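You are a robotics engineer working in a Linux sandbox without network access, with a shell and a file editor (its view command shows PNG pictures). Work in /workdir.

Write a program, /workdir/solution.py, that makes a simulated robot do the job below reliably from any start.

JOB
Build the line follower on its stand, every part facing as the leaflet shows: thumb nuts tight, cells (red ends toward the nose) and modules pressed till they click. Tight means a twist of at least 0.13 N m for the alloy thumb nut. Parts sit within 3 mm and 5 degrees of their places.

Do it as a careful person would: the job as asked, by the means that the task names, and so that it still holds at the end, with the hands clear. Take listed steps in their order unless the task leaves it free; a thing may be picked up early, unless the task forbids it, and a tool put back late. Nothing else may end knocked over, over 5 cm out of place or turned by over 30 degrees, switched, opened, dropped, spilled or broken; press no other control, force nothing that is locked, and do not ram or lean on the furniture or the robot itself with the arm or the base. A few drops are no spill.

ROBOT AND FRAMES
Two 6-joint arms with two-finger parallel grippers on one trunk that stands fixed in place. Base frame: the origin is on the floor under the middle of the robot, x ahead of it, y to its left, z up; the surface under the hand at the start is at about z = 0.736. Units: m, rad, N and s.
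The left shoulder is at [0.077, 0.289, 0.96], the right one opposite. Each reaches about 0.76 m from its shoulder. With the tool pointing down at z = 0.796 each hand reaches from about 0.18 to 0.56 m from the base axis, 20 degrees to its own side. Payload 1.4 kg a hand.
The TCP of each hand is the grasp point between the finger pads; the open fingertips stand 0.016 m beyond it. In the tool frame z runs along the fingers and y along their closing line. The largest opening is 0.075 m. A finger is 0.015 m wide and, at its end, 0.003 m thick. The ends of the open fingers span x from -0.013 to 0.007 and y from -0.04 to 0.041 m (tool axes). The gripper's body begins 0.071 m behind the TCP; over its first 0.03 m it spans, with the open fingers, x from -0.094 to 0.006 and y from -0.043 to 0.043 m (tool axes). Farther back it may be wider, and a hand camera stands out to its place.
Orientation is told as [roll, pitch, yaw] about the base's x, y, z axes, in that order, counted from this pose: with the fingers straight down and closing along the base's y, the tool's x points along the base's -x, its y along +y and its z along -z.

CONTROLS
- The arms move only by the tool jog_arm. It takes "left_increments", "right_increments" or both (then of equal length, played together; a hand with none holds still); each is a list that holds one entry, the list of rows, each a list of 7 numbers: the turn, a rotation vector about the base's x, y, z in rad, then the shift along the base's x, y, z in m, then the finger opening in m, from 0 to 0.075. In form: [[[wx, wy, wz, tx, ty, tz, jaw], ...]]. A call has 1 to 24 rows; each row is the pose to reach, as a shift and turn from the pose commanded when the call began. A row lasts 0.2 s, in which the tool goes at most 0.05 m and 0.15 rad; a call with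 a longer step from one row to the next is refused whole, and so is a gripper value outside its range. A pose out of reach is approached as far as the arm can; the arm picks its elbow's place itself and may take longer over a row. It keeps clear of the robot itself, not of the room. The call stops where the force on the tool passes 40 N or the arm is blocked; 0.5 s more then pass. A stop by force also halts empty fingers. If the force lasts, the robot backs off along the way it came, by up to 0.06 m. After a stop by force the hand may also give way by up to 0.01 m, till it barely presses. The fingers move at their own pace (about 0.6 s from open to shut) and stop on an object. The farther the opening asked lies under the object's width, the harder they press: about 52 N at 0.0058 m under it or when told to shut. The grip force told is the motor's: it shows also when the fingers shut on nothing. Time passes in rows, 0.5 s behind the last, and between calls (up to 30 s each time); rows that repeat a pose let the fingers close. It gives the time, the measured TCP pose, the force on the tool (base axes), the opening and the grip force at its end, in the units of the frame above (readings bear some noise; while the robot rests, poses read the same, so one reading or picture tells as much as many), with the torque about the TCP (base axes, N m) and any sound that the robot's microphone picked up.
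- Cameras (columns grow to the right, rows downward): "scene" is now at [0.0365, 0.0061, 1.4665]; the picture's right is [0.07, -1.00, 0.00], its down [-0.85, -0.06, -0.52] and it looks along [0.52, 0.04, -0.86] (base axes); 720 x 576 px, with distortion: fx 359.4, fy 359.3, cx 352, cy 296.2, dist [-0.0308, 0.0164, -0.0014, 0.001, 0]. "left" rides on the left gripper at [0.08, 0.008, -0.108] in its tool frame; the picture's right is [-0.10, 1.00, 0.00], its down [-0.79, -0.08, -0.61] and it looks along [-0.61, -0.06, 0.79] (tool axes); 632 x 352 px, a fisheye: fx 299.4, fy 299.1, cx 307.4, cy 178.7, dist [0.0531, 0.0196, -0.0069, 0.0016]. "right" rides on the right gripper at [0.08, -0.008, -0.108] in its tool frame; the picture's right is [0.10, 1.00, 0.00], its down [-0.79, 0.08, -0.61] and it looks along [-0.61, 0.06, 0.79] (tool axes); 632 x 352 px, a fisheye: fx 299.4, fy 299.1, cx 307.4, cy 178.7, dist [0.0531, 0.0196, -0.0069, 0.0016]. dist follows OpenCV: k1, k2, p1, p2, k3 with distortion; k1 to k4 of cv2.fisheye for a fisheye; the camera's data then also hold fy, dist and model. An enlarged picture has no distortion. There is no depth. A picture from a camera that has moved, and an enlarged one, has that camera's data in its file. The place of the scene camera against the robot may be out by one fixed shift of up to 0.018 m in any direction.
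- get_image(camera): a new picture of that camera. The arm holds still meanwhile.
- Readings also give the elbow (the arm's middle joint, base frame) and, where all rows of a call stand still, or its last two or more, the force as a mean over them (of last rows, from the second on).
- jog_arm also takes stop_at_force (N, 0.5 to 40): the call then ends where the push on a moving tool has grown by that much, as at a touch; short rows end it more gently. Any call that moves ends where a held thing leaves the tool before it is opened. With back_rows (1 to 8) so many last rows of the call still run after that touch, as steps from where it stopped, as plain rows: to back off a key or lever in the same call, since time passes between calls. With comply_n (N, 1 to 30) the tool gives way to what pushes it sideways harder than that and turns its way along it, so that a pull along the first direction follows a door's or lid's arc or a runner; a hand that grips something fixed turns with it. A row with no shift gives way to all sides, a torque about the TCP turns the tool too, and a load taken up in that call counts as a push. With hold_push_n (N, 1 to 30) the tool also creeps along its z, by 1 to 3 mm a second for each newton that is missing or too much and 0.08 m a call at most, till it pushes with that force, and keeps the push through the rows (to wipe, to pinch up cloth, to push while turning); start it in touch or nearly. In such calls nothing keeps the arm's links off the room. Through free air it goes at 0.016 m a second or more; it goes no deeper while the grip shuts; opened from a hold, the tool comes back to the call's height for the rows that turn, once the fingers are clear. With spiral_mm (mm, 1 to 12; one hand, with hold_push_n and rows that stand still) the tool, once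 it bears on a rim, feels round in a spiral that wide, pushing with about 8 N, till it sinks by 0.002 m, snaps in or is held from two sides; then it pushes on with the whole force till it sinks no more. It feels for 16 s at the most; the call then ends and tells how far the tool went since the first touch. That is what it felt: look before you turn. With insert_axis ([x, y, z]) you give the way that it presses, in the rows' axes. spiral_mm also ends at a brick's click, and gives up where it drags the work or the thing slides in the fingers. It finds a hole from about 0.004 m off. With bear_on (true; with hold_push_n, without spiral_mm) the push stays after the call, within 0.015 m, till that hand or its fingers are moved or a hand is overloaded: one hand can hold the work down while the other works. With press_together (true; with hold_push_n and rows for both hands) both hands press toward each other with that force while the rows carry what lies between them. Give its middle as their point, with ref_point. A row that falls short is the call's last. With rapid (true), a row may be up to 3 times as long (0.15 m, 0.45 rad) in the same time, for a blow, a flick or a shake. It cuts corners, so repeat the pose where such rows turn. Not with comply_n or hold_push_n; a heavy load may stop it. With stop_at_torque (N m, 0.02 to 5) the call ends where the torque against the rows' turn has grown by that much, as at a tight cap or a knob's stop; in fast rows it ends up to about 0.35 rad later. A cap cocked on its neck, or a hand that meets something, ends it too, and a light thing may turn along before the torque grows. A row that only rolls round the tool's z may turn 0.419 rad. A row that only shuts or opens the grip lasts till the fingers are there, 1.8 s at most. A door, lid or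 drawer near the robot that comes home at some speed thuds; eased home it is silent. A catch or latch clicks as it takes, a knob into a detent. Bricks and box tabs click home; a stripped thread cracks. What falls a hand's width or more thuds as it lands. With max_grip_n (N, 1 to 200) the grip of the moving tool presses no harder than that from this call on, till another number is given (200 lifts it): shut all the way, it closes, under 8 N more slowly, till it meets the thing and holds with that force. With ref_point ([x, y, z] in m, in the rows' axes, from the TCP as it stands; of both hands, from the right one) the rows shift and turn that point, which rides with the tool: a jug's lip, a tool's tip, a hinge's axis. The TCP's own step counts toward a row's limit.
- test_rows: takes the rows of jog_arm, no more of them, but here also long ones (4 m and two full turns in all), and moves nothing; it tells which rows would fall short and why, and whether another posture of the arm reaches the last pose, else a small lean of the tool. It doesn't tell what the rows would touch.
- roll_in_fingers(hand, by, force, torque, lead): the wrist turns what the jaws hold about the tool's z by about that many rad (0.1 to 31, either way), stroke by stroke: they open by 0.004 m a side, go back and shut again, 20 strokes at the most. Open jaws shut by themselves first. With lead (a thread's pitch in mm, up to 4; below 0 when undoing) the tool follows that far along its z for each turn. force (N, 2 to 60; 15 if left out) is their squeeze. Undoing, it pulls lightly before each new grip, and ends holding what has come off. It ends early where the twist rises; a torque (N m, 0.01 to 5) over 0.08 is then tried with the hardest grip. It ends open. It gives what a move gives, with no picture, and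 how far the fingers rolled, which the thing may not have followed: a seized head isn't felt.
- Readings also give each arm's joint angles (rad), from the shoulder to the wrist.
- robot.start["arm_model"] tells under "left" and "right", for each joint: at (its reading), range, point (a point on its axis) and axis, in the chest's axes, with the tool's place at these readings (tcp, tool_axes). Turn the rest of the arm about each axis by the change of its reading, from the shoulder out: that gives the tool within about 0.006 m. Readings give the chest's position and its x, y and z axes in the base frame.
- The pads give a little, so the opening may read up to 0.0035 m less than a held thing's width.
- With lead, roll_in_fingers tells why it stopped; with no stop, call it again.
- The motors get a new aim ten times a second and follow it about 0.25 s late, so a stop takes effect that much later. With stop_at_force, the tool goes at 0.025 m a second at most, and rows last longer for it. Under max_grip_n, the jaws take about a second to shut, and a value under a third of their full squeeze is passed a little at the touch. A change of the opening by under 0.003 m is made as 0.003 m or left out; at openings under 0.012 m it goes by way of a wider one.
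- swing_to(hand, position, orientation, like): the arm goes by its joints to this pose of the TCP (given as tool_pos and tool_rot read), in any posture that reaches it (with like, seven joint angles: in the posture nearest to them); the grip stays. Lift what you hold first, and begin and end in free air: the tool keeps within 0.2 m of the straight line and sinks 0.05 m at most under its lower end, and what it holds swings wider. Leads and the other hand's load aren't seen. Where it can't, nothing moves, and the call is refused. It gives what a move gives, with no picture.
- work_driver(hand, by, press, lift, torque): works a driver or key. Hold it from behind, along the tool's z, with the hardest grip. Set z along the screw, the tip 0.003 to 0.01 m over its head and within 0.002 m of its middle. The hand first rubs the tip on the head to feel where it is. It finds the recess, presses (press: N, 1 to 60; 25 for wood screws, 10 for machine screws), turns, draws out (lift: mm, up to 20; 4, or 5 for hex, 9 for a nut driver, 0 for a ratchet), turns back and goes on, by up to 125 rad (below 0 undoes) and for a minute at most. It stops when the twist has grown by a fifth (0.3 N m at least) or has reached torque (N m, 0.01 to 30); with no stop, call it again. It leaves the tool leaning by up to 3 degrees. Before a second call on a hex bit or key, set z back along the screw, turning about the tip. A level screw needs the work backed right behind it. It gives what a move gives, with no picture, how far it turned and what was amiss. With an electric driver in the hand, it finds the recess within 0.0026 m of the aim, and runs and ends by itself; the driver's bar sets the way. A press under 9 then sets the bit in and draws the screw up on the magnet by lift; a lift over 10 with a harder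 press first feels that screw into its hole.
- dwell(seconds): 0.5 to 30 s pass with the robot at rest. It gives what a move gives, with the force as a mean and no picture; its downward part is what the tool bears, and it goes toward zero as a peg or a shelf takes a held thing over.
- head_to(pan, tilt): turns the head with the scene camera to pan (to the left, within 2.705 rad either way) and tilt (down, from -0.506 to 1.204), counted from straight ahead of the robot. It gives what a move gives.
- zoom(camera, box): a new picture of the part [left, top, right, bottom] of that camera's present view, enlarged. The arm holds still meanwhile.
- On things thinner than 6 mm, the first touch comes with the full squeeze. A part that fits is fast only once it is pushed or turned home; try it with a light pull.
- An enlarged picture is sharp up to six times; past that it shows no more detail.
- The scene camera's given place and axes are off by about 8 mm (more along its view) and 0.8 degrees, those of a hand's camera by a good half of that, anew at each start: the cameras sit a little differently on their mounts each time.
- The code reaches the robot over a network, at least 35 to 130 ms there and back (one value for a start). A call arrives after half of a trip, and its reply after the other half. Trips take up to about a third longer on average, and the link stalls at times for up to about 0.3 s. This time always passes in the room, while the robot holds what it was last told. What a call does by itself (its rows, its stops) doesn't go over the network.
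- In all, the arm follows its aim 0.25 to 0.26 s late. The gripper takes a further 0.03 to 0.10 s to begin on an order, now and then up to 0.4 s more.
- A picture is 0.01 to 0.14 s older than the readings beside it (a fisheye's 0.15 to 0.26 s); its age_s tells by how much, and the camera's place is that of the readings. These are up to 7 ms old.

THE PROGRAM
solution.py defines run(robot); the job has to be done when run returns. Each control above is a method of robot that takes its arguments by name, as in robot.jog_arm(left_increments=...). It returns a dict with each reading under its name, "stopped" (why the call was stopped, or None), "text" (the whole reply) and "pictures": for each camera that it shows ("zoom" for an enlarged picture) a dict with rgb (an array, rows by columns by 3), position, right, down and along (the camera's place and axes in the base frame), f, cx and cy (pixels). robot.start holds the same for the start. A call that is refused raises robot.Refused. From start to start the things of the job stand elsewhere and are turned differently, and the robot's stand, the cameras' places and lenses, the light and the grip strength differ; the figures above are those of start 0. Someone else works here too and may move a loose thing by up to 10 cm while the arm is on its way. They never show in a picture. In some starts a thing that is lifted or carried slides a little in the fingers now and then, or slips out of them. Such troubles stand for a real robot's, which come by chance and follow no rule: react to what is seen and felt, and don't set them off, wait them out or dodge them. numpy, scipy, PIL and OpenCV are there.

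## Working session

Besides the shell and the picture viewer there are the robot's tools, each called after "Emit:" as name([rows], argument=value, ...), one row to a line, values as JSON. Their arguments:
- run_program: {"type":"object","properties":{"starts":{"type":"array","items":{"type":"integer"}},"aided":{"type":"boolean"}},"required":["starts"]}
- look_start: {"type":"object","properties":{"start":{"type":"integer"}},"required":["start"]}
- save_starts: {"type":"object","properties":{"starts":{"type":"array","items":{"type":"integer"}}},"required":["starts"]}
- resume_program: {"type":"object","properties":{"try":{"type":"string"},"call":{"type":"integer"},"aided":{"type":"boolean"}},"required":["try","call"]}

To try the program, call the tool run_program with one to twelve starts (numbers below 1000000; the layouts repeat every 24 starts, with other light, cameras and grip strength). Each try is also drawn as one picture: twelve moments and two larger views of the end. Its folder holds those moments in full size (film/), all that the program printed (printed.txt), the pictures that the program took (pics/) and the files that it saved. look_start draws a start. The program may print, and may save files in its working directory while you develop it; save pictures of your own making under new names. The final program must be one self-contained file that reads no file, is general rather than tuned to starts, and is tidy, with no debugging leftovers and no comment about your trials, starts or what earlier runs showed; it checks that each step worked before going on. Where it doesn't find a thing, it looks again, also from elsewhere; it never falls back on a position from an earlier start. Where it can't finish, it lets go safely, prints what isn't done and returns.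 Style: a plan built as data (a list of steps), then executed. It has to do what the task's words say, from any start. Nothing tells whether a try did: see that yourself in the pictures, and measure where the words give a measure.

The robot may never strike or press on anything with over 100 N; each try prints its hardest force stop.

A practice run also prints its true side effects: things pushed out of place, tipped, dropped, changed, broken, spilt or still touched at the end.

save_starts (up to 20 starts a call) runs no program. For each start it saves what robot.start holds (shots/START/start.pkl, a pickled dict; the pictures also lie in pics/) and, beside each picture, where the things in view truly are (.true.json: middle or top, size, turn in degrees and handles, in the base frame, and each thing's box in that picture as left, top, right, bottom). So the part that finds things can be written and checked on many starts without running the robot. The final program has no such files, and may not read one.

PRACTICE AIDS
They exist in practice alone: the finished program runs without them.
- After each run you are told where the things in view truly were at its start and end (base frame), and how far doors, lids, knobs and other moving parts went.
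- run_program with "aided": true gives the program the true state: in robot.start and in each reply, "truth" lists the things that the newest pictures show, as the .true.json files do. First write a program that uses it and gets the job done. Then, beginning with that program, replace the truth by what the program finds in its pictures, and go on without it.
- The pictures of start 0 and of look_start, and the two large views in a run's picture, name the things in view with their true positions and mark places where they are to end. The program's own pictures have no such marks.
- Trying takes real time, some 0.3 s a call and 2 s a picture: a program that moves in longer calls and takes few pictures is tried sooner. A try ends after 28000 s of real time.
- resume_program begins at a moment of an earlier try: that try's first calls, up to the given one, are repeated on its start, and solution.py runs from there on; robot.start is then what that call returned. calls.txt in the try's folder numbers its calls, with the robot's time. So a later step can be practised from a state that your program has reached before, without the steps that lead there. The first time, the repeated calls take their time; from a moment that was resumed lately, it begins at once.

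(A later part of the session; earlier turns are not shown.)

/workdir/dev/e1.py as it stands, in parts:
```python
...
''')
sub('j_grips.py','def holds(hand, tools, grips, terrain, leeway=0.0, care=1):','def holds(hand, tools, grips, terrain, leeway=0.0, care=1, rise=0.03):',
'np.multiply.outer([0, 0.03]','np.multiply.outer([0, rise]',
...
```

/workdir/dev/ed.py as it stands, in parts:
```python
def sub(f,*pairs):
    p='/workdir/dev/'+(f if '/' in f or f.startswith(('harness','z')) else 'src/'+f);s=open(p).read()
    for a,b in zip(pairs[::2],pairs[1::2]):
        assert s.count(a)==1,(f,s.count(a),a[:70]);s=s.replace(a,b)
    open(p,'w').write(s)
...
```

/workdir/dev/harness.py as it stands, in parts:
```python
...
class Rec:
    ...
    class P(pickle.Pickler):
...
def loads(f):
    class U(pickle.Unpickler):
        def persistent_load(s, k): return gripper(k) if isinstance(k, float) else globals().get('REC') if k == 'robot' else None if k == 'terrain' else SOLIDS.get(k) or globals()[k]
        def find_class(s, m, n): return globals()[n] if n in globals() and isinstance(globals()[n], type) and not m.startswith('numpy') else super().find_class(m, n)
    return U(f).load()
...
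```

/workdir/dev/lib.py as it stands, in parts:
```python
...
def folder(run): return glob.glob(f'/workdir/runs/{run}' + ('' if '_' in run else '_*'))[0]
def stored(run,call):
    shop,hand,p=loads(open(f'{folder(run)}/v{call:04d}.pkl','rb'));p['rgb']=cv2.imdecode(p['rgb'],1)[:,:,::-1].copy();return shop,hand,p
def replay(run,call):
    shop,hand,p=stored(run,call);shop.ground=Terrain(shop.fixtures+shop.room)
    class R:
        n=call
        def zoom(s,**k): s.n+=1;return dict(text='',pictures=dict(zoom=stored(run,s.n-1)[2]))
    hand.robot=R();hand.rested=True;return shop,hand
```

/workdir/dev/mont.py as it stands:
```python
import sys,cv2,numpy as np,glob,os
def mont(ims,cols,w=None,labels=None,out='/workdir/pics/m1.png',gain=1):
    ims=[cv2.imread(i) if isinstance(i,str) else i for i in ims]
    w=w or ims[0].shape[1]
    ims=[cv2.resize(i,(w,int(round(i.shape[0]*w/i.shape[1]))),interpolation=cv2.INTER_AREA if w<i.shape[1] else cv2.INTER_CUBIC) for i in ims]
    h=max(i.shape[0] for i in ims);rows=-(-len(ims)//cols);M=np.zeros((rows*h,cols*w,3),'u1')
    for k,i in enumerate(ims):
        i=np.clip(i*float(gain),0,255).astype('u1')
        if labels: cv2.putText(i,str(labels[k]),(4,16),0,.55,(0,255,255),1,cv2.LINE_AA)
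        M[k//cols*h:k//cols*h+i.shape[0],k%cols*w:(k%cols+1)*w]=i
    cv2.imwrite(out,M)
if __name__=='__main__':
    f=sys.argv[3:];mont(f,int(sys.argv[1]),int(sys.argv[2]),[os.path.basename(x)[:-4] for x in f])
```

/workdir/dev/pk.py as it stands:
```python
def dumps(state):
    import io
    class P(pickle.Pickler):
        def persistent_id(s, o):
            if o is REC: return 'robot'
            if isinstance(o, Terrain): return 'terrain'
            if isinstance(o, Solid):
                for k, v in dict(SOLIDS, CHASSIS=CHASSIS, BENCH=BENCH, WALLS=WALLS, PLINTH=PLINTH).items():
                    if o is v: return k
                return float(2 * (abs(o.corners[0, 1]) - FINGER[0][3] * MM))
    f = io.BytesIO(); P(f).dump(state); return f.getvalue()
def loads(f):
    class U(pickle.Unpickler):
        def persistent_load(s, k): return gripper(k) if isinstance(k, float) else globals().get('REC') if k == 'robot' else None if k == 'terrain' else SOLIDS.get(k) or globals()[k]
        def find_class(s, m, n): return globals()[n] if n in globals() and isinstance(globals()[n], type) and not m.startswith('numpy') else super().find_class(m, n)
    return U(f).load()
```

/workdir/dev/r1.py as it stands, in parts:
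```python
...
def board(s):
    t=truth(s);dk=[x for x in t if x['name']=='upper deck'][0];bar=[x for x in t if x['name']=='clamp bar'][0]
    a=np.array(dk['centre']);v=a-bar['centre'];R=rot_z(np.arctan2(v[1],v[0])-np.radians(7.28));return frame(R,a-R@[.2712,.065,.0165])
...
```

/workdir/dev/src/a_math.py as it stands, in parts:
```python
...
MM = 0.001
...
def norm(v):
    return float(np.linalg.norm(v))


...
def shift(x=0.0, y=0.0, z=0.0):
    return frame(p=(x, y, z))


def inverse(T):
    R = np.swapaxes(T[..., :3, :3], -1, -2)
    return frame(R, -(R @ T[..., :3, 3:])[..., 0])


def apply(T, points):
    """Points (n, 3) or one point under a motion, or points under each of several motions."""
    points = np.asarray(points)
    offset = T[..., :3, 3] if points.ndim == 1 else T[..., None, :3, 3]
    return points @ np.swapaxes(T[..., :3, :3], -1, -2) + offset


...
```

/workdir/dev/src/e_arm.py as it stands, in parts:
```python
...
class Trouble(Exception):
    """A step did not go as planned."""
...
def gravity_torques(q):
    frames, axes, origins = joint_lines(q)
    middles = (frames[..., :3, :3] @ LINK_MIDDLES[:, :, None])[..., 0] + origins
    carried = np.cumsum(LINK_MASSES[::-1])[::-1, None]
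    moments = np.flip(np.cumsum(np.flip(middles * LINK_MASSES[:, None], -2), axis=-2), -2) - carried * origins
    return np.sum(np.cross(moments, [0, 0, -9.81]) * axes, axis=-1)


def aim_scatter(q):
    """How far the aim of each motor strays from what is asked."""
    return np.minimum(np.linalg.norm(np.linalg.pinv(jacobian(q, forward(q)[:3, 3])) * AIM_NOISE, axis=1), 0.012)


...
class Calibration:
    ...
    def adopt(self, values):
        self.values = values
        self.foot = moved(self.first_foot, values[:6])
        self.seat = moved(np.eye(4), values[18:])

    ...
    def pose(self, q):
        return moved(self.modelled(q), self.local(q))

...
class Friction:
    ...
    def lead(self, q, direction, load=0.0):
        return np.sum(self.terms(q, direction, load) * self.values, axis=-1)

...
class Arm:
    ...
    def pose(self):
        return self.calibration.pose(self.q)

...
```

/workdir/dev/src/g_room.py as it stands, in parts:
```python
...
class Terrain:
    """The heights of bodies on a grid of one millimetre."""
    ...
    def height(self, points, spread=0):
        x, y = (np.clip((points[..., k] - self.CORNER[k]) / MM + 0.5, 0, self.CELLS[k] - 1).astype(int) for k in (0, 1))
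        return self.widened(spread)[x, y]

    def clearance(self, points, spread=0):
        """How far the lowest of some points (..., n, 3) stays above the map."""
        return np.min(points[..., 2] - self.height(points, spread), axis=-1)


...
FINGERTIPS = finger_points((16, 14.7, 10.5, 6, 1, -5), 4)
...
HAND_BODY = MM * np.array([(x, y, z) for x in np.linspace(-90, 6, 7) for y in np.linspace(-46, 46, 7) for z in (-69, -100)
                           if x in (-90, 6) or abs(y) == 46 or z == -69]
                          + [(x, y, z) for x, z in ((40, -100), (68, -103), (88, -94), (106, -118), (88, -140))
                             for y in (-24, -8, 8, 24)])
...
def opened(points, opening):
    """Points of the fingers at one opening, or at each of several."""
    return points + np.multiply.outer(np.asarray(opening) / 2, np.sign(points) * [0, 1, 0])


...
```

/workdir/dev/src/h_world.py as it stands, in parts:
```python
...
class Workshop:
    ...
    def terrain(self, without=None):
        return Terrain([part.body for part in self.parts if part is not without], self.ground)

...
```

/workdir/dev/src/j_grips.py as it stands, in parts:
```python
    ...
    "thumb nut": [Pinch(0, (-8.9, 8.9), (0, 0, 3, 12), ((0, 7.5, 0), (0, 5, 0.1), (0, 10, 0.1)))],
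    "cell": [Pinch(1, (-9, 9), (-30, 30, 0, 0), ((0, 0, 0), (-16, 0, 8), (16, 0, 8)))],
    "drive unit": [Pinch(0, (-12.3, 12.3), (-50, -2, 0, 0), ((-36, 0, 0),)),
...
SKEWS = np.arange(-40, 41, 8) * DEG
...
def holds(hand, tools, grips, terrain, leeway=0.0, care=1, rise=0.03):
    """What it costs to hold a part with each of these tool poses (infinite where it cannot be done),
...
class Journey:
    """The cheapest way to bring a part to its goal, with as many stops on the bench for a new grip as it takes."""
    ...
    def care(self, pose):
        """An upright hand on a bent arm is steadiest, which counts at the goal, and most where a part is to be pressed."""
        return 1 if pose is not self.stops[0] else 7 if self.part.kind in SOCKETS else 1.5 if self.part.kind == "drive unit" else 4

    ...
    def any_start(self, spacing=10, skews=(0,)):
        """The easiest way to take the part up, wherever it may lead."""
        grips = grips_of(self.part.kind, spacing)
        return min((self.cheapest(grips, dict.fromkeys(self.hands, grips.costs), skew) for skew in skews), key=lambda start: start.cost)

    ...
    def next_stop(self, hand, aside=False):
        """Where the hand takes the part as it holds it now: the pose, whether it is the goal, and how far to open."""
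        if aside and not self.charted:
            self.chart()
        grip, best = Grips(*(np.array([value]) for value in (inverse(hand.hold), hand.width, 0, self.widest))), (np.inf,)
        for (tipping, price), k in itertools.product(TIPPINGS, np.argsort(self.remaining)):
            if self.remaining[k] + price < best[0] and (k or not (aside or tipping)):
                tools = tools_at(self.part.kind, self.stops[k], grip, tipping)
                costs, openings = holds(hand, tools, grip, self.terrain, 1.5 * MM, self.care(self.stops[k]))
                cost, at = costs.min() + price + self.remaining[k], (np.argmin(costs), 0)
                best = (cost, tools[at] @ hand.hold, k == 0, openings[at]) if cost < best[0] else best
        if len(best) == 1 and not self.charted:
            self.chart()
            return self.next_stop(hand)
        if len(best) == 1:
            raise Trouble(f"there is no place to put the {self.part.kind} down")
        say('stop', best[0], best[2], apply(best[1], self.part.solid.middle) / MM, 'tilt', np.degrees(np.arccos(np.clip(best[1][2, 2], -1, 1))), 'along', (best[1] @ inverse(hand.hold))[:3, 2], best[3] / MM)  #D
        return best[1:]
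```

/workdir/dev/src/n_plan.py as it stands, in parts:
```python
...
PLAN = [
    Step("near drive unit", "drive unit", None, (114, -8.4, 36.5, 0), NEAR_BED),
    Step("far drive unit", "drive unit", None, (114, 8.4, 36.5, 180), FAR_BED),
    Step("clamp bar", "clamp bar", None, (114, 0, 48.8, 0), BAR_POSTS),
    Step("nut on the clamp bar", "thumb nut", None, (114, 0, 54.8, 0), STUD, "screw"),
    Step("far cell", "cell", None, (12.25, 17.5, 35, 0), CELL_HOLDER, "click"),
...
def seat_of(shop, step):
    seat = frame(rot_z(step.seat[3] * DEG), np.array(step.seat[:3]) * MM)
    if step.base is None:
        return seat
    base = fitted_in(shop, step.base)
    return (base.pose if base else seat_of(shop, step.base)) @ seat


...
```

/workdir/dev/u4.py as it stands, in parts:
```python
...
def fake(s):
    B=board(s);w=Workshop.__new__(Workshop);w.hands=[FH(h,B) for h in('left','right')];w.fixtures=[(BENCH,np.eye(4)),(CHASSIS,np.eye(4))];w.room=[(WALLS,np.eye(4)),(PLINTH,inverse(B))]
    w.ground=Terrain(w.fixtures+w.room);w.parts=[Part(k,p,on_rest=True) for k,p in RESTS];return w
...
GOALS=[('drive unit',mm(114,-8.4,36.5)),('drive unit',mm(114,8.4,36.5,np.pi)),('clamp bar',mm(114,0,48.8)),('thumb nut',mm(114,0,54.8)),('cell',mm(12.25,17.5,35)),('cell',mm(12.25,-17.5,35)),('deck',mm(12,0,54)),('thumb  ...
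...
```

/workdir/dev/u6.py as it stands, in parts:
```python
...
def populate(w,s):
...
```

```bash
cd /workdir/dev; cat > f2.py <<'E'
from lib import *
shop=loads(open(glob.glob(folder('047_start51')+'/cp_*ready.pkl')[0],'rb'));shop.ground=Terrain(shop.fixtures+shop.room)
for p in shop.parts:
    if p.kind=='cell':
        print(p.middle/MM, p.pose[:3,0])
        for h in shop.hands:
            print(h.hand, apply(inverse(h.calibration.foot),p.middle)/MM, h.calibration.values[6:12])
        j=Journey(shop,p,seat_of(shop,PLAN[5]))
        print(j.any_start().cost, j.any_start(2.5,SKEWS).cost)
E
python f2.py; cat u9.py; sed -n 1,211p src/c_kit.py | grep -n -A14 "^BENCH\|^LOOSE\|^RESTS"
```

```text
[-234.023 -121.86     8.851] [-0.998 -0.059 -0.016]
left [ 391.528 -194.546 -202.573] [ 0.001 -0.013  0.005  0.039  0.007 -0.061]
right [ 408.793  412.54  -205.259] [-0.002 -0.003 -0.012 -0.031 -0.028  0.034]
1.1113673211063202 1.1054894337161554
[-134.143  111.363    9.167] [ 0.458 -0.889  0.001]
left [ 605.193 -331.351 -203.399] [ 0.001 -0.013  0.005  0.039  0.007 -0.061]
right [ 623.307  277.071 -204.29 ] [-0.002 -0.003 -0.012 -0.031 -0.028  0.034]
inf inf
from u6 import *
FH.mishaps=();FH.pose=frame(rot_z(np.pi/2)@TOOL_DOWN)
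def why(w,part,g):
    o=[part.kind,np.round(part.middle/MM),'tilt %.0f'%np.degrees(np.arccos(np.clip(part.pose[2,2],-1,1))),'x',np.round(part.pose[:2,0],1),'z',np.round(part.pose[:2,2],1)]
    for h in w.hands:
        v=(part.middle-h.calibration.foot[:3,3])[:2];o+=[h.hand[0],'r%.2f'%norm(v),np.round(unit(v),1)]
    o+=['near',[(p.kind[:4],np.round((p.middle-part.middle)[:2]/MM)) for p in w.parts if p is not part and norm(p.middle-part.middle)<.07]]
    print('   ',*o)
def simulate(w,part,g,aside=False):
    J=Journey(w,part,g);o=''
    for n in range(6):
        try:
            s=J.start();H=s.hand;aw=not np.isfinite(J.best_start().cost)
            H.hold,H.width=inverse(s.grip),s.width
            pose,last,_=J.next_stop(H,aside)
        except Trouble as e: why(w,part,g);return o+'!!'
        R=settled(part.kind,pose[:3,:3])
        o+=('%.0f'%s.cost if n==0 else '')+(f'*{s.skew/DEG:.0f}' if aw else '')+H.hand[0].upper()+('/' if not last and R[2]@pose[2,:3]<.99 else '')
        part.pose=lying(part.kind,R,apply(pose,part.solid.middle),J.terrain)
        if last or aside: break
    return o
if __name__=='__main__':
  for s in map(int,sys.argv[1:]):
    w=fake(s);populate(w,s);o=[];t0=time.time()
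    for part in w.parts[4:]:
        if part.middle[1]<0: continue
        last=max(i for i,(k,g) in enumerate(GOALS) if k==part.kind);J=Journey(w,part,GOALS[last][1])
        now=J.any_start().cost;J.terrain=Terrain([(SOLIDS[k],g) for k,g in GOALS[:last]],J.terrain)
        if not J.any_start().cost<now+1: o.append('['+part.kind[:3]+simulate(w,part,GOALS[last][1],True)+']')
    for k,g in GOALS:
        ps=[p for p in w.parts if p.kind==k and not p.fitted]
        if not ps: w.parts.append(Part(k,g,True));o.append('-');continue
        part=min(ps,key=lambda p:Journey(w,p,g).best_start().cost)
        tilt=np.degrees(np.arccos(np.clip(part.pose[2,2],-1,1)));r=simulate(w,part,g)
        o.append(k[:3]+(f'({tilt:.0f})' if tilt>5 and k!='cell' else '')+r);part.pose=g;part.fitted=True
    print(s,*o,'%.0fs'%(time.time()-t0),flush=True)
138:BENCH, CHASSIS = Solid(bench()), Solid(chassis())
139-
140-# The parts that wait on rests of the bench, and where the rests hold them.
141:RESTS = [("drive unit", shift(-0.2171, 0.0504, 0.0325)), ("drive unit", shift(-0.3171, 0.0504, 0.0325)),
142-         ("clamp bar", shift(-0.394, -0.020, 0.012)), ("deck", shift(0.2712, 0.065, 0.012))]
143-
144-
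145:LOOSE = ["cell"] * 2 + ["thumb nut"] * 3 + ["line sensor"] * 2 + ["buzzer", "driver", "controller", "range sensor"]
146-WEIGHTS = {"drive unit": 0.7, "cell": 0.45, "deck": 0.35}
147-
148-
149-def spins(axis, count):
150-    return frame(rot_axis(axis, np.arange(count) * 2 * np.pi / count))
151-
152-
153-# The motions that leave a part looking and working the same.
154-SYMMETRIES = {kind: spins(2, 1) for kind in SOLIDS} | {
155-    "thumb nut": spins(2, 24), "cell": spins(0, 36), "drive unit": spins(1, 36),
156-    "line sensor": spins(2, 2), "buzzer": spins(2, 2),
157-    "clamp bar": np.vstack([spins(2, 2), spins(2, 2) @ frame(rot_y(np.pi), (0, 0, 0.006))])}
158-
159-
```

```bash
cd /workdir/dev; cat u6.py | head -40; ls ../shots | tr '\n' ' '; ./L 047_start64 220 | awk '/STEP 2/,0' | grep nudge | head -5; cat ed.py
```

```text
from u4 import *
# chart tests with the poses found in the surveys
import r1
KINDS = {'drive unit': 'drive unit', 'clamp bar': 'clamp bar', 'upper deck': 'deck', 'lithium cell': 'cell', 'line sensor': 'line sensor',
         'alloy thumb nut': 'thumb nut', 'controller board': 'controller', 'driver module': 'driver', 'buzzer module': 'buzzer', 'range sensor': 'range sensor'}
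def populate(w,s):
    B=board(s);byaw=np.arctan2(B[1,0],B[0,0])
    for t in r1.truth(s):
        k=KINDS.get(t['name'])
        if k not in LOOSE: continue
        c=apply(inverse(B),np.array(t['centre']));tilt=t.get('tilt',0)
        if k=='cell': R=np.eye(3)
        else: R=min(stances(k),key=lambda st:abs(np.degrees(np.arccos(np.clip(st[0][2,2],-1,1)))-tilt))[0]
        w.parts.append(Part(k,lying(k,rot_z(t['yaw']*DEG-byaw)@R,c,w.ground)))
def simulate(w,part,g):
    J=Journey(w,part,g);o=''
    for n in range(5):
        try:
            H,grip,width,opening=J.start();c=J.best_start()[0]
            H.hold,H.width=inverse(grip),width
            pose,last,_=J.next_stop(H)
        except Trouble as e: return o+'!!'
        o+=('%.0f'%c if n==0 else '')+H.hand[0].upper();part.pose=pose
        if last: break
    return o
if __name__=='__main__':
  for s in map(int,sys.argv[1:]):
    w=fake(s);populate(w,s);o=[];t0=time.time()
    for k,g in GOALS:
        ps=[p for p in w.parts if p.kind==k and not p.fitted]
        if not ps: w.parts.append(Part(k,g,True));o.append('-');continue
        part=min(ps,key=lambda p:Journey(w,p,g).best_start()[0])
        tilt=np.degrees(np.arccos(np.clip(part.pose[2,2],-1,1)))
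        o.append(k[:3]+(f'({tilt:.0f})' if tilt>5 else '')+simulate(w,part,g));part.pose=g;part.fitted=True
    print(s,*o,'%.0fs'%(time.time()-t0))
0 1 10 1000 1001 11 12 13 14 15 16 17 18 19 2 20 21 22 23 24 25 26 27 28 29 3 30 31 4 48 49 5 50 51 6 7 72 73 8 9 [137 262s] nudge [0. -4.66 0. 6.9 4.15 0.] [0. 0.78 -1.5 10.4 4.99 0.38] 
[138 263s] nudge [0. -5.07 0. 0. 0. 2.77] [0. -0.79 0.49 0.34 0. 1.02] 
[139 264s] nudge [0. -4.65 0. 0. 0. 2.63] [0. 0.11 -0.02 -0.02 0. 0.] 
[140 266s] nudge [0. -4.75 0. 0. 0. 2.6] [0. -0.05 -0.08 0.06 0. 0.] 
def sub(f,*pairs):
    p='/workdir/dev/'+(f if '/' in f or f.startswith(('harness','z')) else 'src/'+f);s=open(p).read()
    for a,b in zip(pairs[::2],pairs[1::2]):
        assert s.count(a)==1,(f,s.count(a),a[:70]);s=s.replace(a,b)
    open(p,'w').write(s)
def block(f,a,b,new):
    p='/workdir/dev/src/'+f;s=open(p).read();i=s.index(a);k=s.index(b,i) if b else len(s)
    open(p,'w').write(s[:i]+new+s[k:])
```

```bash
cd /workdir/dev; cat > f3.py <<'E'
from lib import *
for c in (134,135,143):
    shop,hand,p=stored('047_start64',c)
    print(c,hand.q,'aim-mot',(hand.aim-hand.motors)/MM); print(hand.friction.values[1],hand.friction.lead(hand.q,np.ones(6))/MM,hand.friction.lead(hand.q,-np.ones(6))/MM, aim_scatter(hand.q)/MM)
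E
python f3.py; grep -h "nudge" ../runs/047_*/log.txt | python -c "
import sys,re,numpy as np
R=[]
for l in sys.stdin:
    m=re.findall(r'\[([^\]]*)\]',l)
    if len(m)>=3 and 'BLOCK' not in l: R.append([[float(x) for x in s.split()] for s in m[1:3]])
R=np.array(R);print(len(R))
for j in range(6):
  for s in (1,-1):
    k=(R[:,0,j]*s>2)&(R[:,0,j]*s<12); a,b=R[k,0,j]*s,R[k,1,j]*s
    print(j,s,k.sum(),'asked %.1f got %.1f  still %.2f over2x %.2f sd %.1f'%(a.mean(),b.mean(),(b<.2*a).mean(),(b>2*a).mean(),(b-a).std()))
"
```

```text
134 [ 0.121  1.002 -0.559  0.758  0.111  0.306] aim-mot [ -4.324  27.392 -19.326   2.108   9.79    9.126]
[0.007 0.156 0.015 0.001] [ 7.045 29.652 12.84   7.054 15.886  9.151] [ -5.839 -32.411 -18.553 -19.946 -11.442  -8.751] [1.122 3.423 6.702 4.839 1.932 1.895]
135 [ 0.121  1.001 -0.557  0.757  0.112  0.306] aim-mot [ -4.5    28.439 -21.343   2.814   8.931   9.201]
[0.007 0.156 0.015 0.001] [ 7.045 29.642 12.839  7.051 15.896  9.148] [ -5.839 -32.398 -18.55  -19.938 -11.449  -8.749] [1.122 3.415 6.685 4.831 1.931 1.895]
143 [ 0.121  1.001 -0.579  0.782  0.106  0.308] aim-mot [  1.173 -35.216  -0.216   3.654   3.345   2.413]
[0.008 0.168 0.05  0.   ] [ 7.045 26.646 12.255  5.418 15.04  11.454] [ -5.839 -41.207 -18.615 -17.985 -11.234  -9.22 ] [1.12  3.509 6.873 4.91  1.929 1.894]
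1268
0 1 226 asked 5.7 got 5.3  still 0.03 over2x 0.00 sd 1.6
0 -1 90 asked 5.2 got 4.6  still 0.07 over2x 0.01 sd 1.8
1 1 282 asked 4.8 got 2.9  still 0.41 over2x 0.05 sd 3.3
1 -1 270 asked 5.2 got 3.2  still 0.38 over2x 0.03 sd 3.6
2 1 0 asked nan got nan  still nan over2x nan sd nan
2 -1 2 asked 4.7 got 6.9  still 0.00 over2x 0.50 sd 1.0
3 1 184 asked 6.8 got 5.9  still 0.29 over2x 0.13 sd 5.7
3 -1 252 asked 6.5 got 3.7  still 0.38 over2x 0.02 sd 4.3
4 1 264 asked 4.8 got 4.2  still 0.23 over2x 0.08 sd 3.1
4 -1 329 asked 5.0 got 4.2  still 0.18 over2x 0.05 sd 3.1
5 1 312 asked 5.3 got 4.7  still 0.24 over2x 0.08 sd 2.8
5 -1 295 asked 5.3 got 4.7  still 0.19 over2x 0.06 sd 2.8<string>:11: RuntimeWarning: Mean of empty slice.
numpy/_core/_methods.py:144: RuntimeWarning: invalid value encountered in scalar divide
  ret = ret.dtype.type(ret / rcount)
numpy/_core/_methods.py:222: RuntimeWarning: Degrees of freedom <= 0 for slice
  ret = _var(a, axis=axis, dtype=dtype, out=out, ddof=ddof,
numpy/_core/_methods.py:180: RuntimeWarning: invalid value encountered in divide
  arrmean = um.true_divide(arrmean, div, out=arrmean,
numpy/_core/_methods.py:214: RuntimeWarning: invalid value encountered in scalar divide
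  ret = ret.dtype.type(ret / rcount)
```

```bash
cd /workdir/dev; cat > f4.py <<'E'
from u6 import *
for ss in ((0,24,48,72),(1,25,49,73),(2,26,50),(3,27,51),(4,28),(5,29),(6,30),(7,31),(16,1000),(17,1001)):
    print([ (s,*np.round(board(s)[:3,3]/MM).astype(int).tolist(), round(np.degrees(np.arctan2(board(s)[1,0],board(s)[0,0])).item(),1)) for s in ss])
E
python f4.py; grep -n "def fake" -A22 u4.py
```

```text
[(0, 495, 91, 748, -76.2), (24, 495, 91, 748, -76.2), (48, 495, 91, 748, -76.2), (72, 495, 91, 748, -76.2)]
[(1, 487, -141, 748, -94.8), (25, 487, -141, 748, -94.8), (49, 487, -141, 748, -94.8), (73, 487, -141, 748, -94.8)]
[(2, 487, -166, 754, -97.9), (26, 487, -166, 754, -97.9), (50, 487, -166, 754, -97.9)]
[(3, 543, -143, 746, -99.6), (27, 543, -143, 746, -99.6), (51, 544, -143, 746, -99.5)]
[(4, 517, 100, 760, -83.4), (28, 517, 100, 760, -83.4)]
[(5, 508, 67, 756, -87.3), (29, 508, 67, 756, -87.3)]
[(6, 533, 84, 750, -85.0), (30, 533, 84, 750, -85.0)]
[(7, 511, 81, 748, -76.6), (31, 511, 81, 748, -76.6)]
[(16, 529, -29, 752, -102.5), (1000, 529, -29, 752, -102.5)]
[(17, 524, -89, 752, -97.3), (1001, 524, -89, 752, -97.3)]
6:def fake(s):
7-    B=board(s);w=Workshop.__new__(Workshop);w.hands=[FH(h,B) for h in('left','right')];w.fixtures=[(BENCH,np.eye(4)),(CHASSIS,np.eye(4))];w.room=[(WALLS,np.eye(4)),(PLINTH,inverse(B))]
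8-    w.ground=Terrain(w.fixtures+w.room);w.parts=[Part(k,p,on_rest=True) for k,p in RESTS];return w
9-def mm(x,y,z,yaw=0): return frame(rot_z(yaw),np.array([x,y,z])*MM)
10-GOALS=[('drive unit',mm(114,-8.4,36.5)),('drive unit',mm(114,8.4,36.5,np.pi)),('clamp bar',mm(114,0,48.8)),('thumb nut',mm(114,0,54.8)),('cell',mm(12.25,17.5,35)),('cell',mm(12.25,-17.5,35)),('deck',mm(12,0,54)),('thumb nut',mm(-48,0,57)),('thumb nut',mm(72,0,57)),('buzzer',mm(-19,0,59.5)),('driver',mm(10,0,59.5)),('controller',mm(41,0,59.5)),('range sensor',mm(-78.1,0,26.5)),('line sensor',mm(-114.1,29,26.5)),('line sensor',mm(-114.1,-29,26.5))]
11-if __name__=='__main__':
12-  t0=time.time();print({k:len(grips_of(k).poses) for k in SOLIDS},time.time()-t0)
13-  for s in range(24):
14-    w=fake(s);o=[]
15-    for k,g in GOALS:
16-        part=next((p for p in w.parts if p.kind==k and not p.fitted),None) or Part(k,None)
17-        J=Journey(w,part,g);c=min(J.onward[h].min() for h in w.hands)
18-        if part.pose is not None:
19-            src=min((J.costs(h,part.pose)+J.grips.costs).min() for h in w.hands);o.append('%.1f/%.1f/%.0f'%(src,c,J.best_start()[0]))
20-        else: o.append('%.1f'%c);w.parts.append(part)
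21-        part.pose=g;part.fitted=True
22-    print(s,*o)
```

```bash
cd /workdir/dev; python - <<'E'
from ed import *
sub('j_grips.py','''((0, 0, 0), (-16, 0, 8), (16, 0, 8)))],''','''((0, 0, 0), *[(x, 0, abs(x) / 2) for x in (-26, -16, 16, 26)]))],''',
'''                costs, openings = holds(hand, tools, grip, self.terrain, 1.5 * MM, self.care(self.stops[k]))
''','''                drop = np.clip(-self.terrain.clearance(apply(tools, opened(FINGERTIPS, hand.width))), 0, 0.008 * bool(k))
                tools[..., 2, 3] += drop
                costs, openings = holds(hand, tools, grip, self.terrain, 1.5 * MM, self.care(self.stops[k]))
                costs += (drop / 0.003) ** 2
''',
'''            return self.next_stop(hand)
        if len(best) == 1:
            raise Trouble(f"there is no place to put the {self.part.kind} down")
''','''            return self.next_stop(hand)
        if len(best) == 1:
            return self.part.pose, False, min(hand.width + 0.008, self.widest)
''',
'''"""Where the hand takes the part as it holds it now: the pose, whether it is the goal, and how far to open."""''',
'''"""Where the hand takes the part as it holds it now (at worst, back): the pose, whether it is the goal, and how far to open."""''')
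E
sed -n 1,5p u4.py
cat > f5.py <<'E'
from u9 import *
for s in map(int,sys.argv[1:]):
  o=[]
  for back in (0.014,):
    w=fake(s);populate(w,s)
    for h in w.hands:
        h.calibration.first_foot=h.calibration.first_foot@shift(-back,0,0);h.calibration.adopt(np.r_[np.zeros(8),0.03,np.zeros(15)])
    for part in w.parts:
        if min(norm((part.middle-h.calibration.foot[:3,3])[:2]) for h in w.hands)<.58: continue
        last=max(i for i,(k,g) in enumerate(GOALS) if k==part.kind);J=Journey(w,part,GOALS[last][1])
        c=J.any_start().cost
        if not c<1e9: c=-J.any_start(2.5,SKEWS).cost
        o.append('%s r%.3f %.0f'%(part.kind[:5],min(norm((part.middle-h.calibration.foot[:3,3])[:2]) for h in w.hands),c))
  print(s,o,flush=True)
E
(python f5.py $(seq 0 11) > /tmp/a.txt &  python f5.py $(seq 12 23) > /tmp/b.txt; wait); cat /tmp/a.txt /tmp/b.txt
```

```text
from sv import *
from r1 import board
def say(*a,**k): pass
class FH:
    def __init__(s,name,B): s.hand=name;s.side=1 if name=='left' else -1;s.stand=shift(.06,.3*s.side,.96);s.calibration=Calibration(inverse(B)@s.stand)
0 ['deck r0.594 4', 'line  r0.618 -3', 'cell r0.618 4', 'drive r0.626 4']
1 []
2 ['range r0.586 1']
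3 ['drive r0.597 2', 'drive r0.583 2', 'cell r0.685 21', 'line  r0.628 5']
4 ['deck r0.584 4', 'thumb r0.646 3', 'drive r0.585 2']
5 ['line  r0.640 -3', 'cell r0.590 3', 'thumb r0.620 2']
6 ['deck r0.587 4', 'thumb r0.658 -4']
7 ['deck r0.606 4', 'line  r0.650 -8', 'range r0.614 5']
8 ['deck r0.586 4', 'line  r0.642 6', 'contr r0.630 -inf']
9 ['line  r0.601 3', 'cell r0.602 3', 'line  r0.605 2', 'buzze r0.606 3']
10 ['line  r0.614 -3', 'line  r0.594 2', 'buzze r0.637 -3']
11 ['drive r0.587 2', 'drive r0.597 2', 'line  r0.601 6']
12 ['deck r0.585 4', 'line  r0.613 2']
13 ['drive r0.593 2', 'drive r0.587 2']
14 ['thumb r0.594 2']
15 ['deck r0.651 5', 'thumb r0.607 3', 'contr r0.586 2', 'drive r0.654 13', 'buzze r0.731 -inf']
16 ['line  r0.585 1']
17 ['thumb r0.638 -inf']
18 ['deck r0.625 4', 'line  r0.610 -3', 'thumb r0.640 3', 'drive r0.687 4']
19 ['line  r0.639 4', 'thumb r0.612 4', 'thumb r0.652 3', 'contr r0.640 2']
20 ['deck r0.594 4', 'line  r0.611 3', 'thumb r0.672 -inf', 'thumb r0.623 2', 'buzze r0.642 3']
21 ['deck r0.618 4', 'contr r0.676 6', 'drive r0.589 2']
22 ['thumb r0.657 -4', 'thumb r0.669 5', 'buzze r0.640 2']
23 ['cell r0.610 3', 'buzze r0.607 2']
```

```bash
cd /workdir/dev; ls ../runs/047_start51 | grep -v "^v0\|^cp_"; for s in 48 49 51 61 65; do echo "## $s"; ./L 047_start$s 170 | grep -v "nudge\|travel\|look\|study" | grep -B4 "TROUBLE the fingers do not get" | grep -v "^--\|TROUBLE\|found off"; done
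```

```text
calls.txt
film
film.png
log.pkl
log.txt
pics
printed.txt
snaps.pkl
solution.py
## 48
[326 602s] start deck 9.15 right width 48.7 59.0 skew 0.0 along [0. 0.57 -0.82] tip [13.5 5.82 4.99] 73
[332 616s] at grip [0.66 0.04 0.37 -2.47 3.6 2.2]
[334 618s] settled [0.68 0.04 0.29 -1.72 3.85 1.99] [-0.54 -1.82 -0.42]
## 49
[789 1358s] start range sensor 15.38 right width 45.0 61.0 skew 0.0 along [0. 0. -1.] tip [-4.6 0. 21.5] 145
[793 1373s] at grip [-0.14 0.33 0.04 -0.66 -1.82 -2.02]
[797 1378s] settled [0.91 -0.3 0.16 -0.56 2.66 4.79] [4.59 9.52 -2.24]
## 51
[48 120s] start drive unit 2.62 right width 8.0 24.0 skew 0.0 along [-0.77 0. -0.64] tip [13.18 -61.5 4.77] 1
[52 158s] at grip [0.71 -0.1 -1.28 -3.21 2.22 24.48]
[54 161s] settled [0.64 -0.1 -1.34 -3.59 2.68 24.43] [4.97 -8. 8.3]
[55 162s] start drive unit 4.18 right width 8.0 24.0 skew 0.0 along [-0.79 0. -0.62] tip [13.67 -61.5 10.16] 1
[59 167s] at grip [0.67 -0.48 -2.32 -0.85 6.88 27.58]
[61 170s] settled [0.66 -0.49 -2.29 -1.18 7.02 27.17] [5.47 -8.62 9.31]
[645 1260s] start range sensor 10.59 right width 12.9 28.9 skew 0.0 along [0.25 0.43 -0.87] tip [-1.75 -10.62 17.83] 145
[649 1267s] at grip [-0.05 0.06 -0.22 1.47 1.1 -1.84]
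[653 1272s] settled [0.22 -0.54 0.39 1.76 -1.06 -3.82] [-0.29 0.45 -2.8]
## 61
[51 118s] start drive unit 2.99 right width 8.0 24.0 skew 0.0 along [-0.77 0. -0.64] tip [13.18 -61.5 4.77] 1
[55 131s] at grip [0.22 0.56 -1.09 -4.6 -0.72 21.91]
[57 134s] settled [0.81 -0.34 -1.75 -2.63 2.12 19.59] [7.68 -9.7 6.33]
[274 526s] start cell 2.07 right width 18.0 34.0 skew 0.0 along [-0.14 -0.03 -0.99] tip [0.12 -0. -5.1] 1
[278 533s] at grip [0. 0.21 0.24 -1.08 -0.14 -1.88]
[281 537s] settled [0.98 0.65 -0.65 -2.2 2.26 8.86] [-2.76 3.03 -1.46]
[484 911s] start thumb nut 1.5 right width 17.8 33.8 skew 0.0 along [-0. 0. -1.] tip [0.97 0.26 2.5] 1
[488 919s] at grip [-0.29 -0.06 -0.3 1.75 -0.93 -3.08]
[490 921s] settled [0.57 0.65 -0.12 -0.42 1.44 5.44] [1.06 -1.23 1.08]
## 65
[124 254s] start drive unit 3.06 right width 8.0 24.0 skew 0.0 along [-0.77 0. -0.64] tip [13.18 -61.5 4.77] 1
[128 261s] at grip [0.54 -0.03 -1.7 -0.61 4.61 24.01]
[130 263s] settled [1.09 -0.97 -1.32 -0.23 4.89 21.55] [8.17 -9.84 9.28]
[222 442s] start drive unit 6.36 right width 8.0 24.0 skew 0.0 along [-0.78 -0. -0.62] tip [13.67 -61.5 10.16] 1
[228 456s] at grip [0.51 0.27 -1.51 -3.56 3.34 24.99]
[230 458s] settled [0.47 0.27 -1.49 -3.71 3.35 24.98] [6.34 -8.79 10.26]
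[907 1758s] start range sensor 11.67 left width 12.9 28.9 skew 0.0 along [0.25 -0.43 -0.87] tip [-1.75 -9.37 15.67] 145
[913 1770s] at grip [-0. -0.03 0.05 -0.8 0.05 -3.89]
[915 1772s] settled [0.56 -0.4 0.8 1.69 1.69 4.33] [2.21 2.41 -1.68]
```

```bash
cd /workdir/dev; grep -h -A22 "start drive unit.*width 8.0" ../runs/04[3-7]*/log.txt | grep -E "gripped|TROUBLE" | cut -c1-80; p(){ ./L 047_start$1 170 | grep -E "^\[($2) " | grep nudge; }; p 61 "279|280|281|489|490"; p 49 "79[4-7]"; p 65 "91[45]"; ./M 047_start51 3 420 51 58 57 >/dev/null; sed -n '/^def drive_unit/,/^def /p' src/c_kit.py; grep -n '"drive unit"' src/c_kit.py
```

```text
[72 131s]   gripped 7.7 of 8.0 54.9
[95 161s]   gripped 7.6 of 8.0 55.7
[56 97s]   gripped 7.7 of 8.0 56.9
[83 130s]   gripped 7.6 of 8.0 57.0
[44 122s]   gripped 7.8 of 8.0 54.8
[66 151s]   gripped 7.2 of 8.0 55.3
[73 154s]   gripped 7.7 of 8.0 54.9
[95 183s]   gripped 7.6 of 8.0 54.9
[55 104s]   gripped 7.7 of 8.0 57.0
[84 139s]   gripped 7.4 of 8.0 56.8
[98 205s] TROUBLE the drive unit is no longer where it was
[48 96s]   gripped 7.8 of 8.0 59.2
[83 162s]   gripped 7.5 of 8.0 58.8
[104 194s]   gripped 7.5 of 8.0 58.6
[43 119s]   gripped 7.7 of 8.0 53.0
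[69 153s]   gripped 7.4 of 8.0 52.7
[58 130s]   gripped 7.7 of 8.0 52.2
[85 167s]   gripped 7.7 of 8.0 52.1
[47 89s]   gripped 7.8 of 8.0 55.1
[71 122s]   gripped 7.8 of 8.0 55.1
[126 277s]   gripped 7.7 of 8.0 58.8
[158 320s]   gripped 7.7 of 8.0 58.7
[54 161s] TROUBLE the fingers do not get round the drive unit
[61 170s] TROUBLE the fingers do not get round the drive unit
[71 184s]   gripped 58.7 of 60.0 51.6
[60 152s]   gripped 7.7 of 8.0 51.4
[92 190s]   gripped 7.7 of 8.0 51.1
[94 192s] TROUBLE the drive unit slipped out of the fingers
[64 143s]   gripped 7.7 of 8.0 58.8
[90 176s]   gripped 7.4 of 8.0 58.8
[76 180s]   gripped 7.8 of 8.0 51.8
[80 185s] TROUBLE the drive unit slipped out of the fingers
[77 170s]   gripped 7.7 of 8.0 60.0
[104 227s]   gripped 7.4 of 8.0 59.8
[138 281s]   gripped 7.6 of 8.0 55.5
[57 134s] TROUBLE the fingers do not get round the drive unit
[67 148s]   gripped 59.1 of 60.0 51.7
[116 243s]   gripped 7.6 of 8.0 51.9
[109 223s]   gripped 7.6 of 8.0 49.3
[130 263s] TROUBLE the fingers do not get round the drive unit
[230 458s] TROUBLE the fingers do not get round the drive unit
[309 640s]   gripped 7.7 of 8.0 53.9
[331 674s]   gripped 7.5 of 8.0 53.7
[279 534s] nudge [0. -4.09 0. 5.52 5.03 2.89] [0. -13.58 -2.97 5.29 4.85 1.07] BLOCKED
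[280 536s] nudge [0. 11.32 0. 0. 1.55 11.37] [0. 12.78 1.37 -1.52 4.27 8.69] 
[281 537s] nudge [0. -2.18 0. 0. -2.42 4.55] [0. -23.72 2.09 0.77 -0.15 5.52] BLOCKED
[489 920s] nudge [3.26 -6.52 0. 0. 0. 0.] [0.29 -18.19 -2.7 1.53 -0.19 -0.2] BLOCKED
[490 921s] nudge [0. 13.7 0. 0. -7.28 -2.39] [0. 0.27 4.62 -2.29 -10.02 -2.49] BLOCKED
[794 1375s] nudge [5.58 0. 0. -7.47 14.75 5.46] [3.85 -1.46 2.24 -3.74 13.89 0.] 
[795 1376s] nudge [1.38 0. 0. -5.11 0. 4.97] [0.97 2.45 -3.67 -8.78 0.21 7.11] 
[796 1377s] nudge [0. 0. 0. 5.52 0. -2.] [0. -2.2 7.61 1.41 0. -0.84] 
[797 1378s] nudge [-2.43 -5.16 0. 0. -8.41 -1.98] [-0.43 -17.38 4.15 -2.34 -12.95 -4.27] BLOCKED
[914 1771s] nudge [-3.57 -9.19 0. 0. -4.1 -17.57] [-1.7 -2.04 0.35 0.06 -10.23 -16.77] BLOCKED
[915 1772s] nudge [0. -6.86 0. 0. 10.52 0.] [0. -17.35 0.57 -1.4 10.93 -0.37] BLOCKED
def drive_unit():
    """Its origin is on the axis at the motor's inner end; the wheel lies toward -y."""
    return [rod("y", 0, 0, 12.3, -4.5, 0, "black"), rod("y", 0, 0, 12.3, -30.4, -4.5, "white"),
            rod("y", 0, 0, 12.3, -50.6, -30.4, "yellow"), rod("y", 0, 0, 2, -57.5, -50.6, "steel", sides=8, edges=False),
            rod("y", 0, 0, 30.05, -61.5, -57.5, "black", sides=36, taper=0.962),
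            rod("y", 0, 0, 30.05, -61.5, -65.5, "black", sides=36, taper=0.962),
            rod("y", 0, 0, 25, -65.52, -57.48, "yellow", sides=36)]


def clamp_bar():
135:SOLIDS = {"drive unit": Solid(drive_unit()), "clamp bar": Solid(clamp_bar()), "thumb nut": Solid(thumb_nut()),
141:RESTS = [("drive unit", shift(-0.2171, 0.0504, 0.0325)), ("drive unit", shift(-0.3171, 0.0504, 0.0325)),
146:WEIGHTS = {"drive unit": 0.7, "cell": 0.45, "deck": 0.35}
155:    "thumb nut": spins(2, 24), "cell": spins(0, 36), "drive unit": spins(1, 36),
```

View /workdir/pics/m1.png

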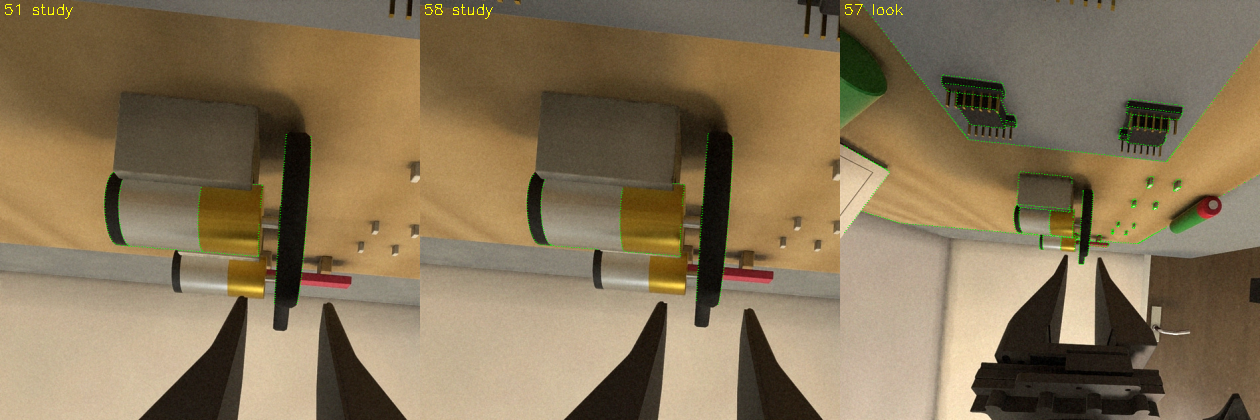

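```bash
cd /workdir/dev; cat > f6.py <<'E'
from lib import *
prof=np.array([(6,-100),(40, -100), (68, -103), (88, -94), (106, -118), (88, -140)])
dense=np.array([(x,y,z) for a,b in zip(prof,prof[1:]) for x,z in np.linspace(a,b,12) for y in np.linspace(-24,24,17)])*MM
for s,c,up in ((51,51,24.4),(51,58,27.3),(61,54,21),(65,127,23),(65,227,25)):
    shop,hand=replay(f'047_start{s}',c)
    T=shift(z=(up-30)*MM)@hand.pose; ter=shop.terrain(); P=apply(T,dense); cl=P[:,2]-ter.height(P,1); k=cl.argmin()
    print(s,c,'dense',round(cl[k]/MM,1),dense[k]/MM,P[k]/MM,'sparse',ter.clearance(apply(T,HAND_BODY),7)/MM)
last=None
for f in sorted(glob.glob(folder('047_start61')+'/v0[1-5]*.pkl'))[::6]:
    shop,hand,p=loads(open(f,'rb'))
    if hand.hand=='right': print(f[-8:-4],hand.friction.values[1]*[1000,1,1,1000],'lead',np.round([hand.friction.lead(hand.q,d*np.ones(6))[1]/MM for d in (1,-1)]),'tau/k %.0f'%(gravity_torques(hand.q)[1]/80/MM))
E
python f6.py
```

```text
51 51 dense -2.9 [  96.182  -12.    -104.909] [-50.408   0.343  65.13 ] sparse 36.31551036245008
51 58 dense -2.7 [  94.545   -9.    -102.727] [-49.193  -2.79   65.329] sparse 11.049309606119357
61 54 dense -16.6 [  94.545  -18.    -102.727] [-50.881   0.645  51.398] sparse 23.309973477957637
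65 127 dense -8.6 [  94.545  -12.    -102.727] [-50.23   -0.128  59.372] sparse 19.610066456943706
65 227 dense -3.8 [  94.545  -12.    -102.727] [-51.321   0.367  64.152] sparse 35.85365015560267
0106 [ 6.508  0.154  0.041 -0.426] lead [ 20. -31.] tau/k 123
0123 [7.621 0.172 0.011 0.161] lead [ 32. -35.] tau/k 153
0179 [ 8.45   0.182  0.031 -0.25 ] lead [ 30. -39.] tau/k 142
0200 [ 9.005  0.194  0.035 -0.408] lead [ 30. -40.] tau/k 132
0277 [ 8.912  0.192  0.034 -0.351] lead [ 30. -40.] tau/k 136
0305 [ 7.451  0.177  0.065 -1.307] lead [ 23. -45.] tau/k 150
0326 [ 7.766  0.183  0.037 -0.703] lead [ 30. -42.] tau/k 155
0342 [ 7.749  0.181  0.039 -0.699] lead [ 28. -41.] tau/k 146
0367 [ 7.799  0.181  0.039 -0.663] lead [ 28. -41.] tau/k 148
0385 [ 7.643  0.178  0.045 -0.761] lead [ 26. -41.] tau/k 147
0404 [ 6.938  0.168  0.025 -0.313] lead [ 25. -32.] tau/k 130
0420 [ 6.549  0.163  0.033 -0.511] lead [ 25. -36.] tau/k 148
0502 [ 6.642  0.164  0.029 -0.451] lead [ 26. -35.] tau/k 144
0555 [ 6.642  0.164  0.029 -0.451] lead [ 17. -23.] tau/k 80
0575 [ 5.011  0.159  0.038 -0.824] lead [ 22. -35.] tau/k 149
0596 [ 5.35   0.166  0.026 -0.668] lead [ 16. -22.] tau/k 83
```

```bash
cd /workdir/dev; ./L 047_start61 130 | awk -F'[][ ]' '$2>=106 && $2<=200' | grep -E "nudge|dipped|at grip|STEP|travel r|down" | sed 's/ None//; s/travel right [0-9]* to \[[^]]*\]/travel/' | cut -c1-105 | head -60
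```

```text
[108 233s] travel miss [0.06 -0.13 0.11 0.71 0.12 -2.31]
[111 237s] at grip [0.19 0.33 0.02 -0.44 0.33 1.2]
[112 238s] nudge [0. 3.44 0. 0. 0. 1.79] [0. 1.59 -1. 2.59 0. 0.28] 
[113 239s] nudge [0. 2.4 0. 0. 0. -2.19] [0. -0.54 -0.21 -0.97 0. 0.] 
[114 241s] nudge [0. 3.14 0. 0. 0. 0.] [0. 0.11 -0.07 1.18 0. 0.] 
[115 242s] nudge [0. 3.01 0. 0. 0. -2.06] [0. -0.03 0.12 -1.07 0. -0.63] 
[119 250s] travel miss [-0.23 -0.86 -0.12 3.27 0.87 -3.48]
[122 253s] nudge [0. -14.86 0. 0. -2.57 2.39] [0. -12.23 -2.76 -1.72 -4.39 0.] 
[124 255s] nudge [-5.19 0. 0. 0. 0. -11.63] [-6.31 -1.57 23.02 -11.87 0. -9.69] BLOCKED
[125 257s] nudge [0. -10.59 0. 0. 0. 6.2] [0. 1.66 -18.22 8.73 0. 3.21] 
[126 258s] dipped [-1.09 0.37 0.32 0.94 0.32 14.91] gate 26 [1.43 -6.03 -0.56]
[129 261s] nudge [-4.99 6.05 0. 0. -27.19 -23.45] [-4.15 8.69 2.57 -1.65 -27.97 -26.91] 
[130 262s] nudge [-7.4 0. 0. 0. -17.03 0.] [-8.06 0.22 -4.14 1.22 -17.39 -0.1] 
[131 264s] nudge [0. 0. 0. 0. -2.03 -5.73] [0. -0.2 0.33 -0.18 0. -3.12] 
[132 265s] nudge [0. 0. 0. 0. -1.99 -2.49] [0. 0.01 -0.01 0.01 0. 0.] 
[133 266s] nudge [0. 0. 0. 0. -1.99 -2.48] [0. 0.01 -0.01 -0.03 0. 0.] 
[134 267s] nudge [0. 0. 0. 0. -2.02 -2.61] [0. -0. 0. 0. 0. 0.] 
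[135 269s] nudge [0. 0. 0. 0. -2.01 -2.6] [0. 0. -0. -0. 0. 0.] 
[136 270s] nudge [0. 0. 0. 0. -2.01 -2.6] [0. -1.04 -1.5 -0.74 -6.02 -7.54] 
[137 271s] dipped [-0.87 1.85 1.38 0.34 -0.38 4.21] gate 7.5 [-0.45 1.22 1.21]
[138 273s] down [0.29 -0.33 -0.23 0.09 -0.58 0.04] [-1.12 9.99 -1.]
[141 275s] === STEP 2 clamp bar
[142 282s] travel miss [0.26 -0.74 -0.07 1.62 -0.79 1.78]
[147 289s] at grip [-0.33 -0.07 -0.05 0.76 -1.09 -5.7]
[148 290s] nudge [0. -10.71 0. 0. -4.01 -3.] [0. -25.03 9.88 0.76 -1.47 -4.2] BLOCKED
[149 291s] nudge [0. 8.84 0. -5.85 0. 7.7] [0. 8.69 2.89 -7.36 0.73 5.01] 
[155 301s] put down [-0.73 0.28 -0.38 0.36 -4.52 1.] [-1.58 -3.04 4.98]
[160 312s] travel miss [-0.58 -0.48 -0.85 1.96 -1.16 -3.66]
[163 315s] at grip [-0.06 -0.63 -0.1 3.8 -0.01 -2.33]
[164 316s] nudge [0. -7.94 0. -6.95 -10.37 0.] [0. -1.83 -0.83 -1.04 -14.79 0.] 
[165 317s] nudge [0. -5.61 0. -5.09 4.21 0.] [0. -9.13 -1.01 -1.15 6.68 0.] 
[166 319s] nudge [0. 4.21 0. -2.96 -2.24 0.] [0. -0.9 2.19 -3.18 -1.23 0.] 
[167 320s] nudge [0. 3.45 0. 0. 0. 2.36] [0. 0.49 0.12 0.07 0. 3.73] 
[171 326s] travel miss [-0.07 -0.32 -0.39 1.98 1.39 -1.53]
[175 331s] nudge [0. -3.88 0. -5.76 2.25 0.] [0. -10.98 -0.94 -4.3 7.18 0.] BLOCKED
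[176 332s] nudge [0. 7.5 0. 0. -4.84 2.06] [0. 14.87 2.61 -0.68 -3.88 4.77] BLOCKED
[177 333s] dipped [-0.74 -0.87 -0.25 1.13 -1.89 7.94] gate 17.2 [2.71 -6.8 0.03]
[178 335s] nudge [0. -3.4 0. -13.64 0. 0.] [0. -7.71 -4.2 -4.27 0.19 0.05] BLOCKED
[180 337s] nudge [0. 5.02 0. -7.42 0. -2.81] [0. 0.31 0.98 -1.26 1.11 0.] 
[181 338s] nudge [0. 4.19 0. -6.82 -2.29 -6.68] [0. -0.25 2.52 -3.44 -1.35 -3.9] 
[182 339s] nudge [0. 3.08 0. -5.57 0. 0.] [0. 11.23 -0.46 -1.51 0. -0.06] BLOCKED
[183 340s] nudge [0. -7.89 0. -3.57 0. -1.26] [0. -1.07 -10.69 8.09 0.28 0.] 
[184 342s] dipped [-1.14 -1.09 -0.18 0.95 -1.33 -0.87] gate 6 [3.5 -8.18 1.51]
[184 342s] down [-1.14 -1.09 -0.18 0.95 -1.33 -0.87] [3.5 -8.18 1.51]
[187 344s] === STEP 3 nut on the clamp bar
[188 349s] travel miss [-0.69 -0.32 0.19 1. -2.2 -5.64]
[191 352s] at grip [0.11 -0.28 0.02 1.7 -0.61 -2.48]
[192 353s] nudge [0. -6.27 0. 5.97 -10.03 0.] [0.02 -14.41 -1.86 8.45 -11.07 0.] BLOCKED
[193 354s] nudge [0. 9.15 0. 0. 0. -2.36] [0. 8.55 2.33 -3.23 0. -0.03] 
[197 361s] travel miss [-0.58 0.28 -0.18 -2.76 -0.38 -3.88]
```

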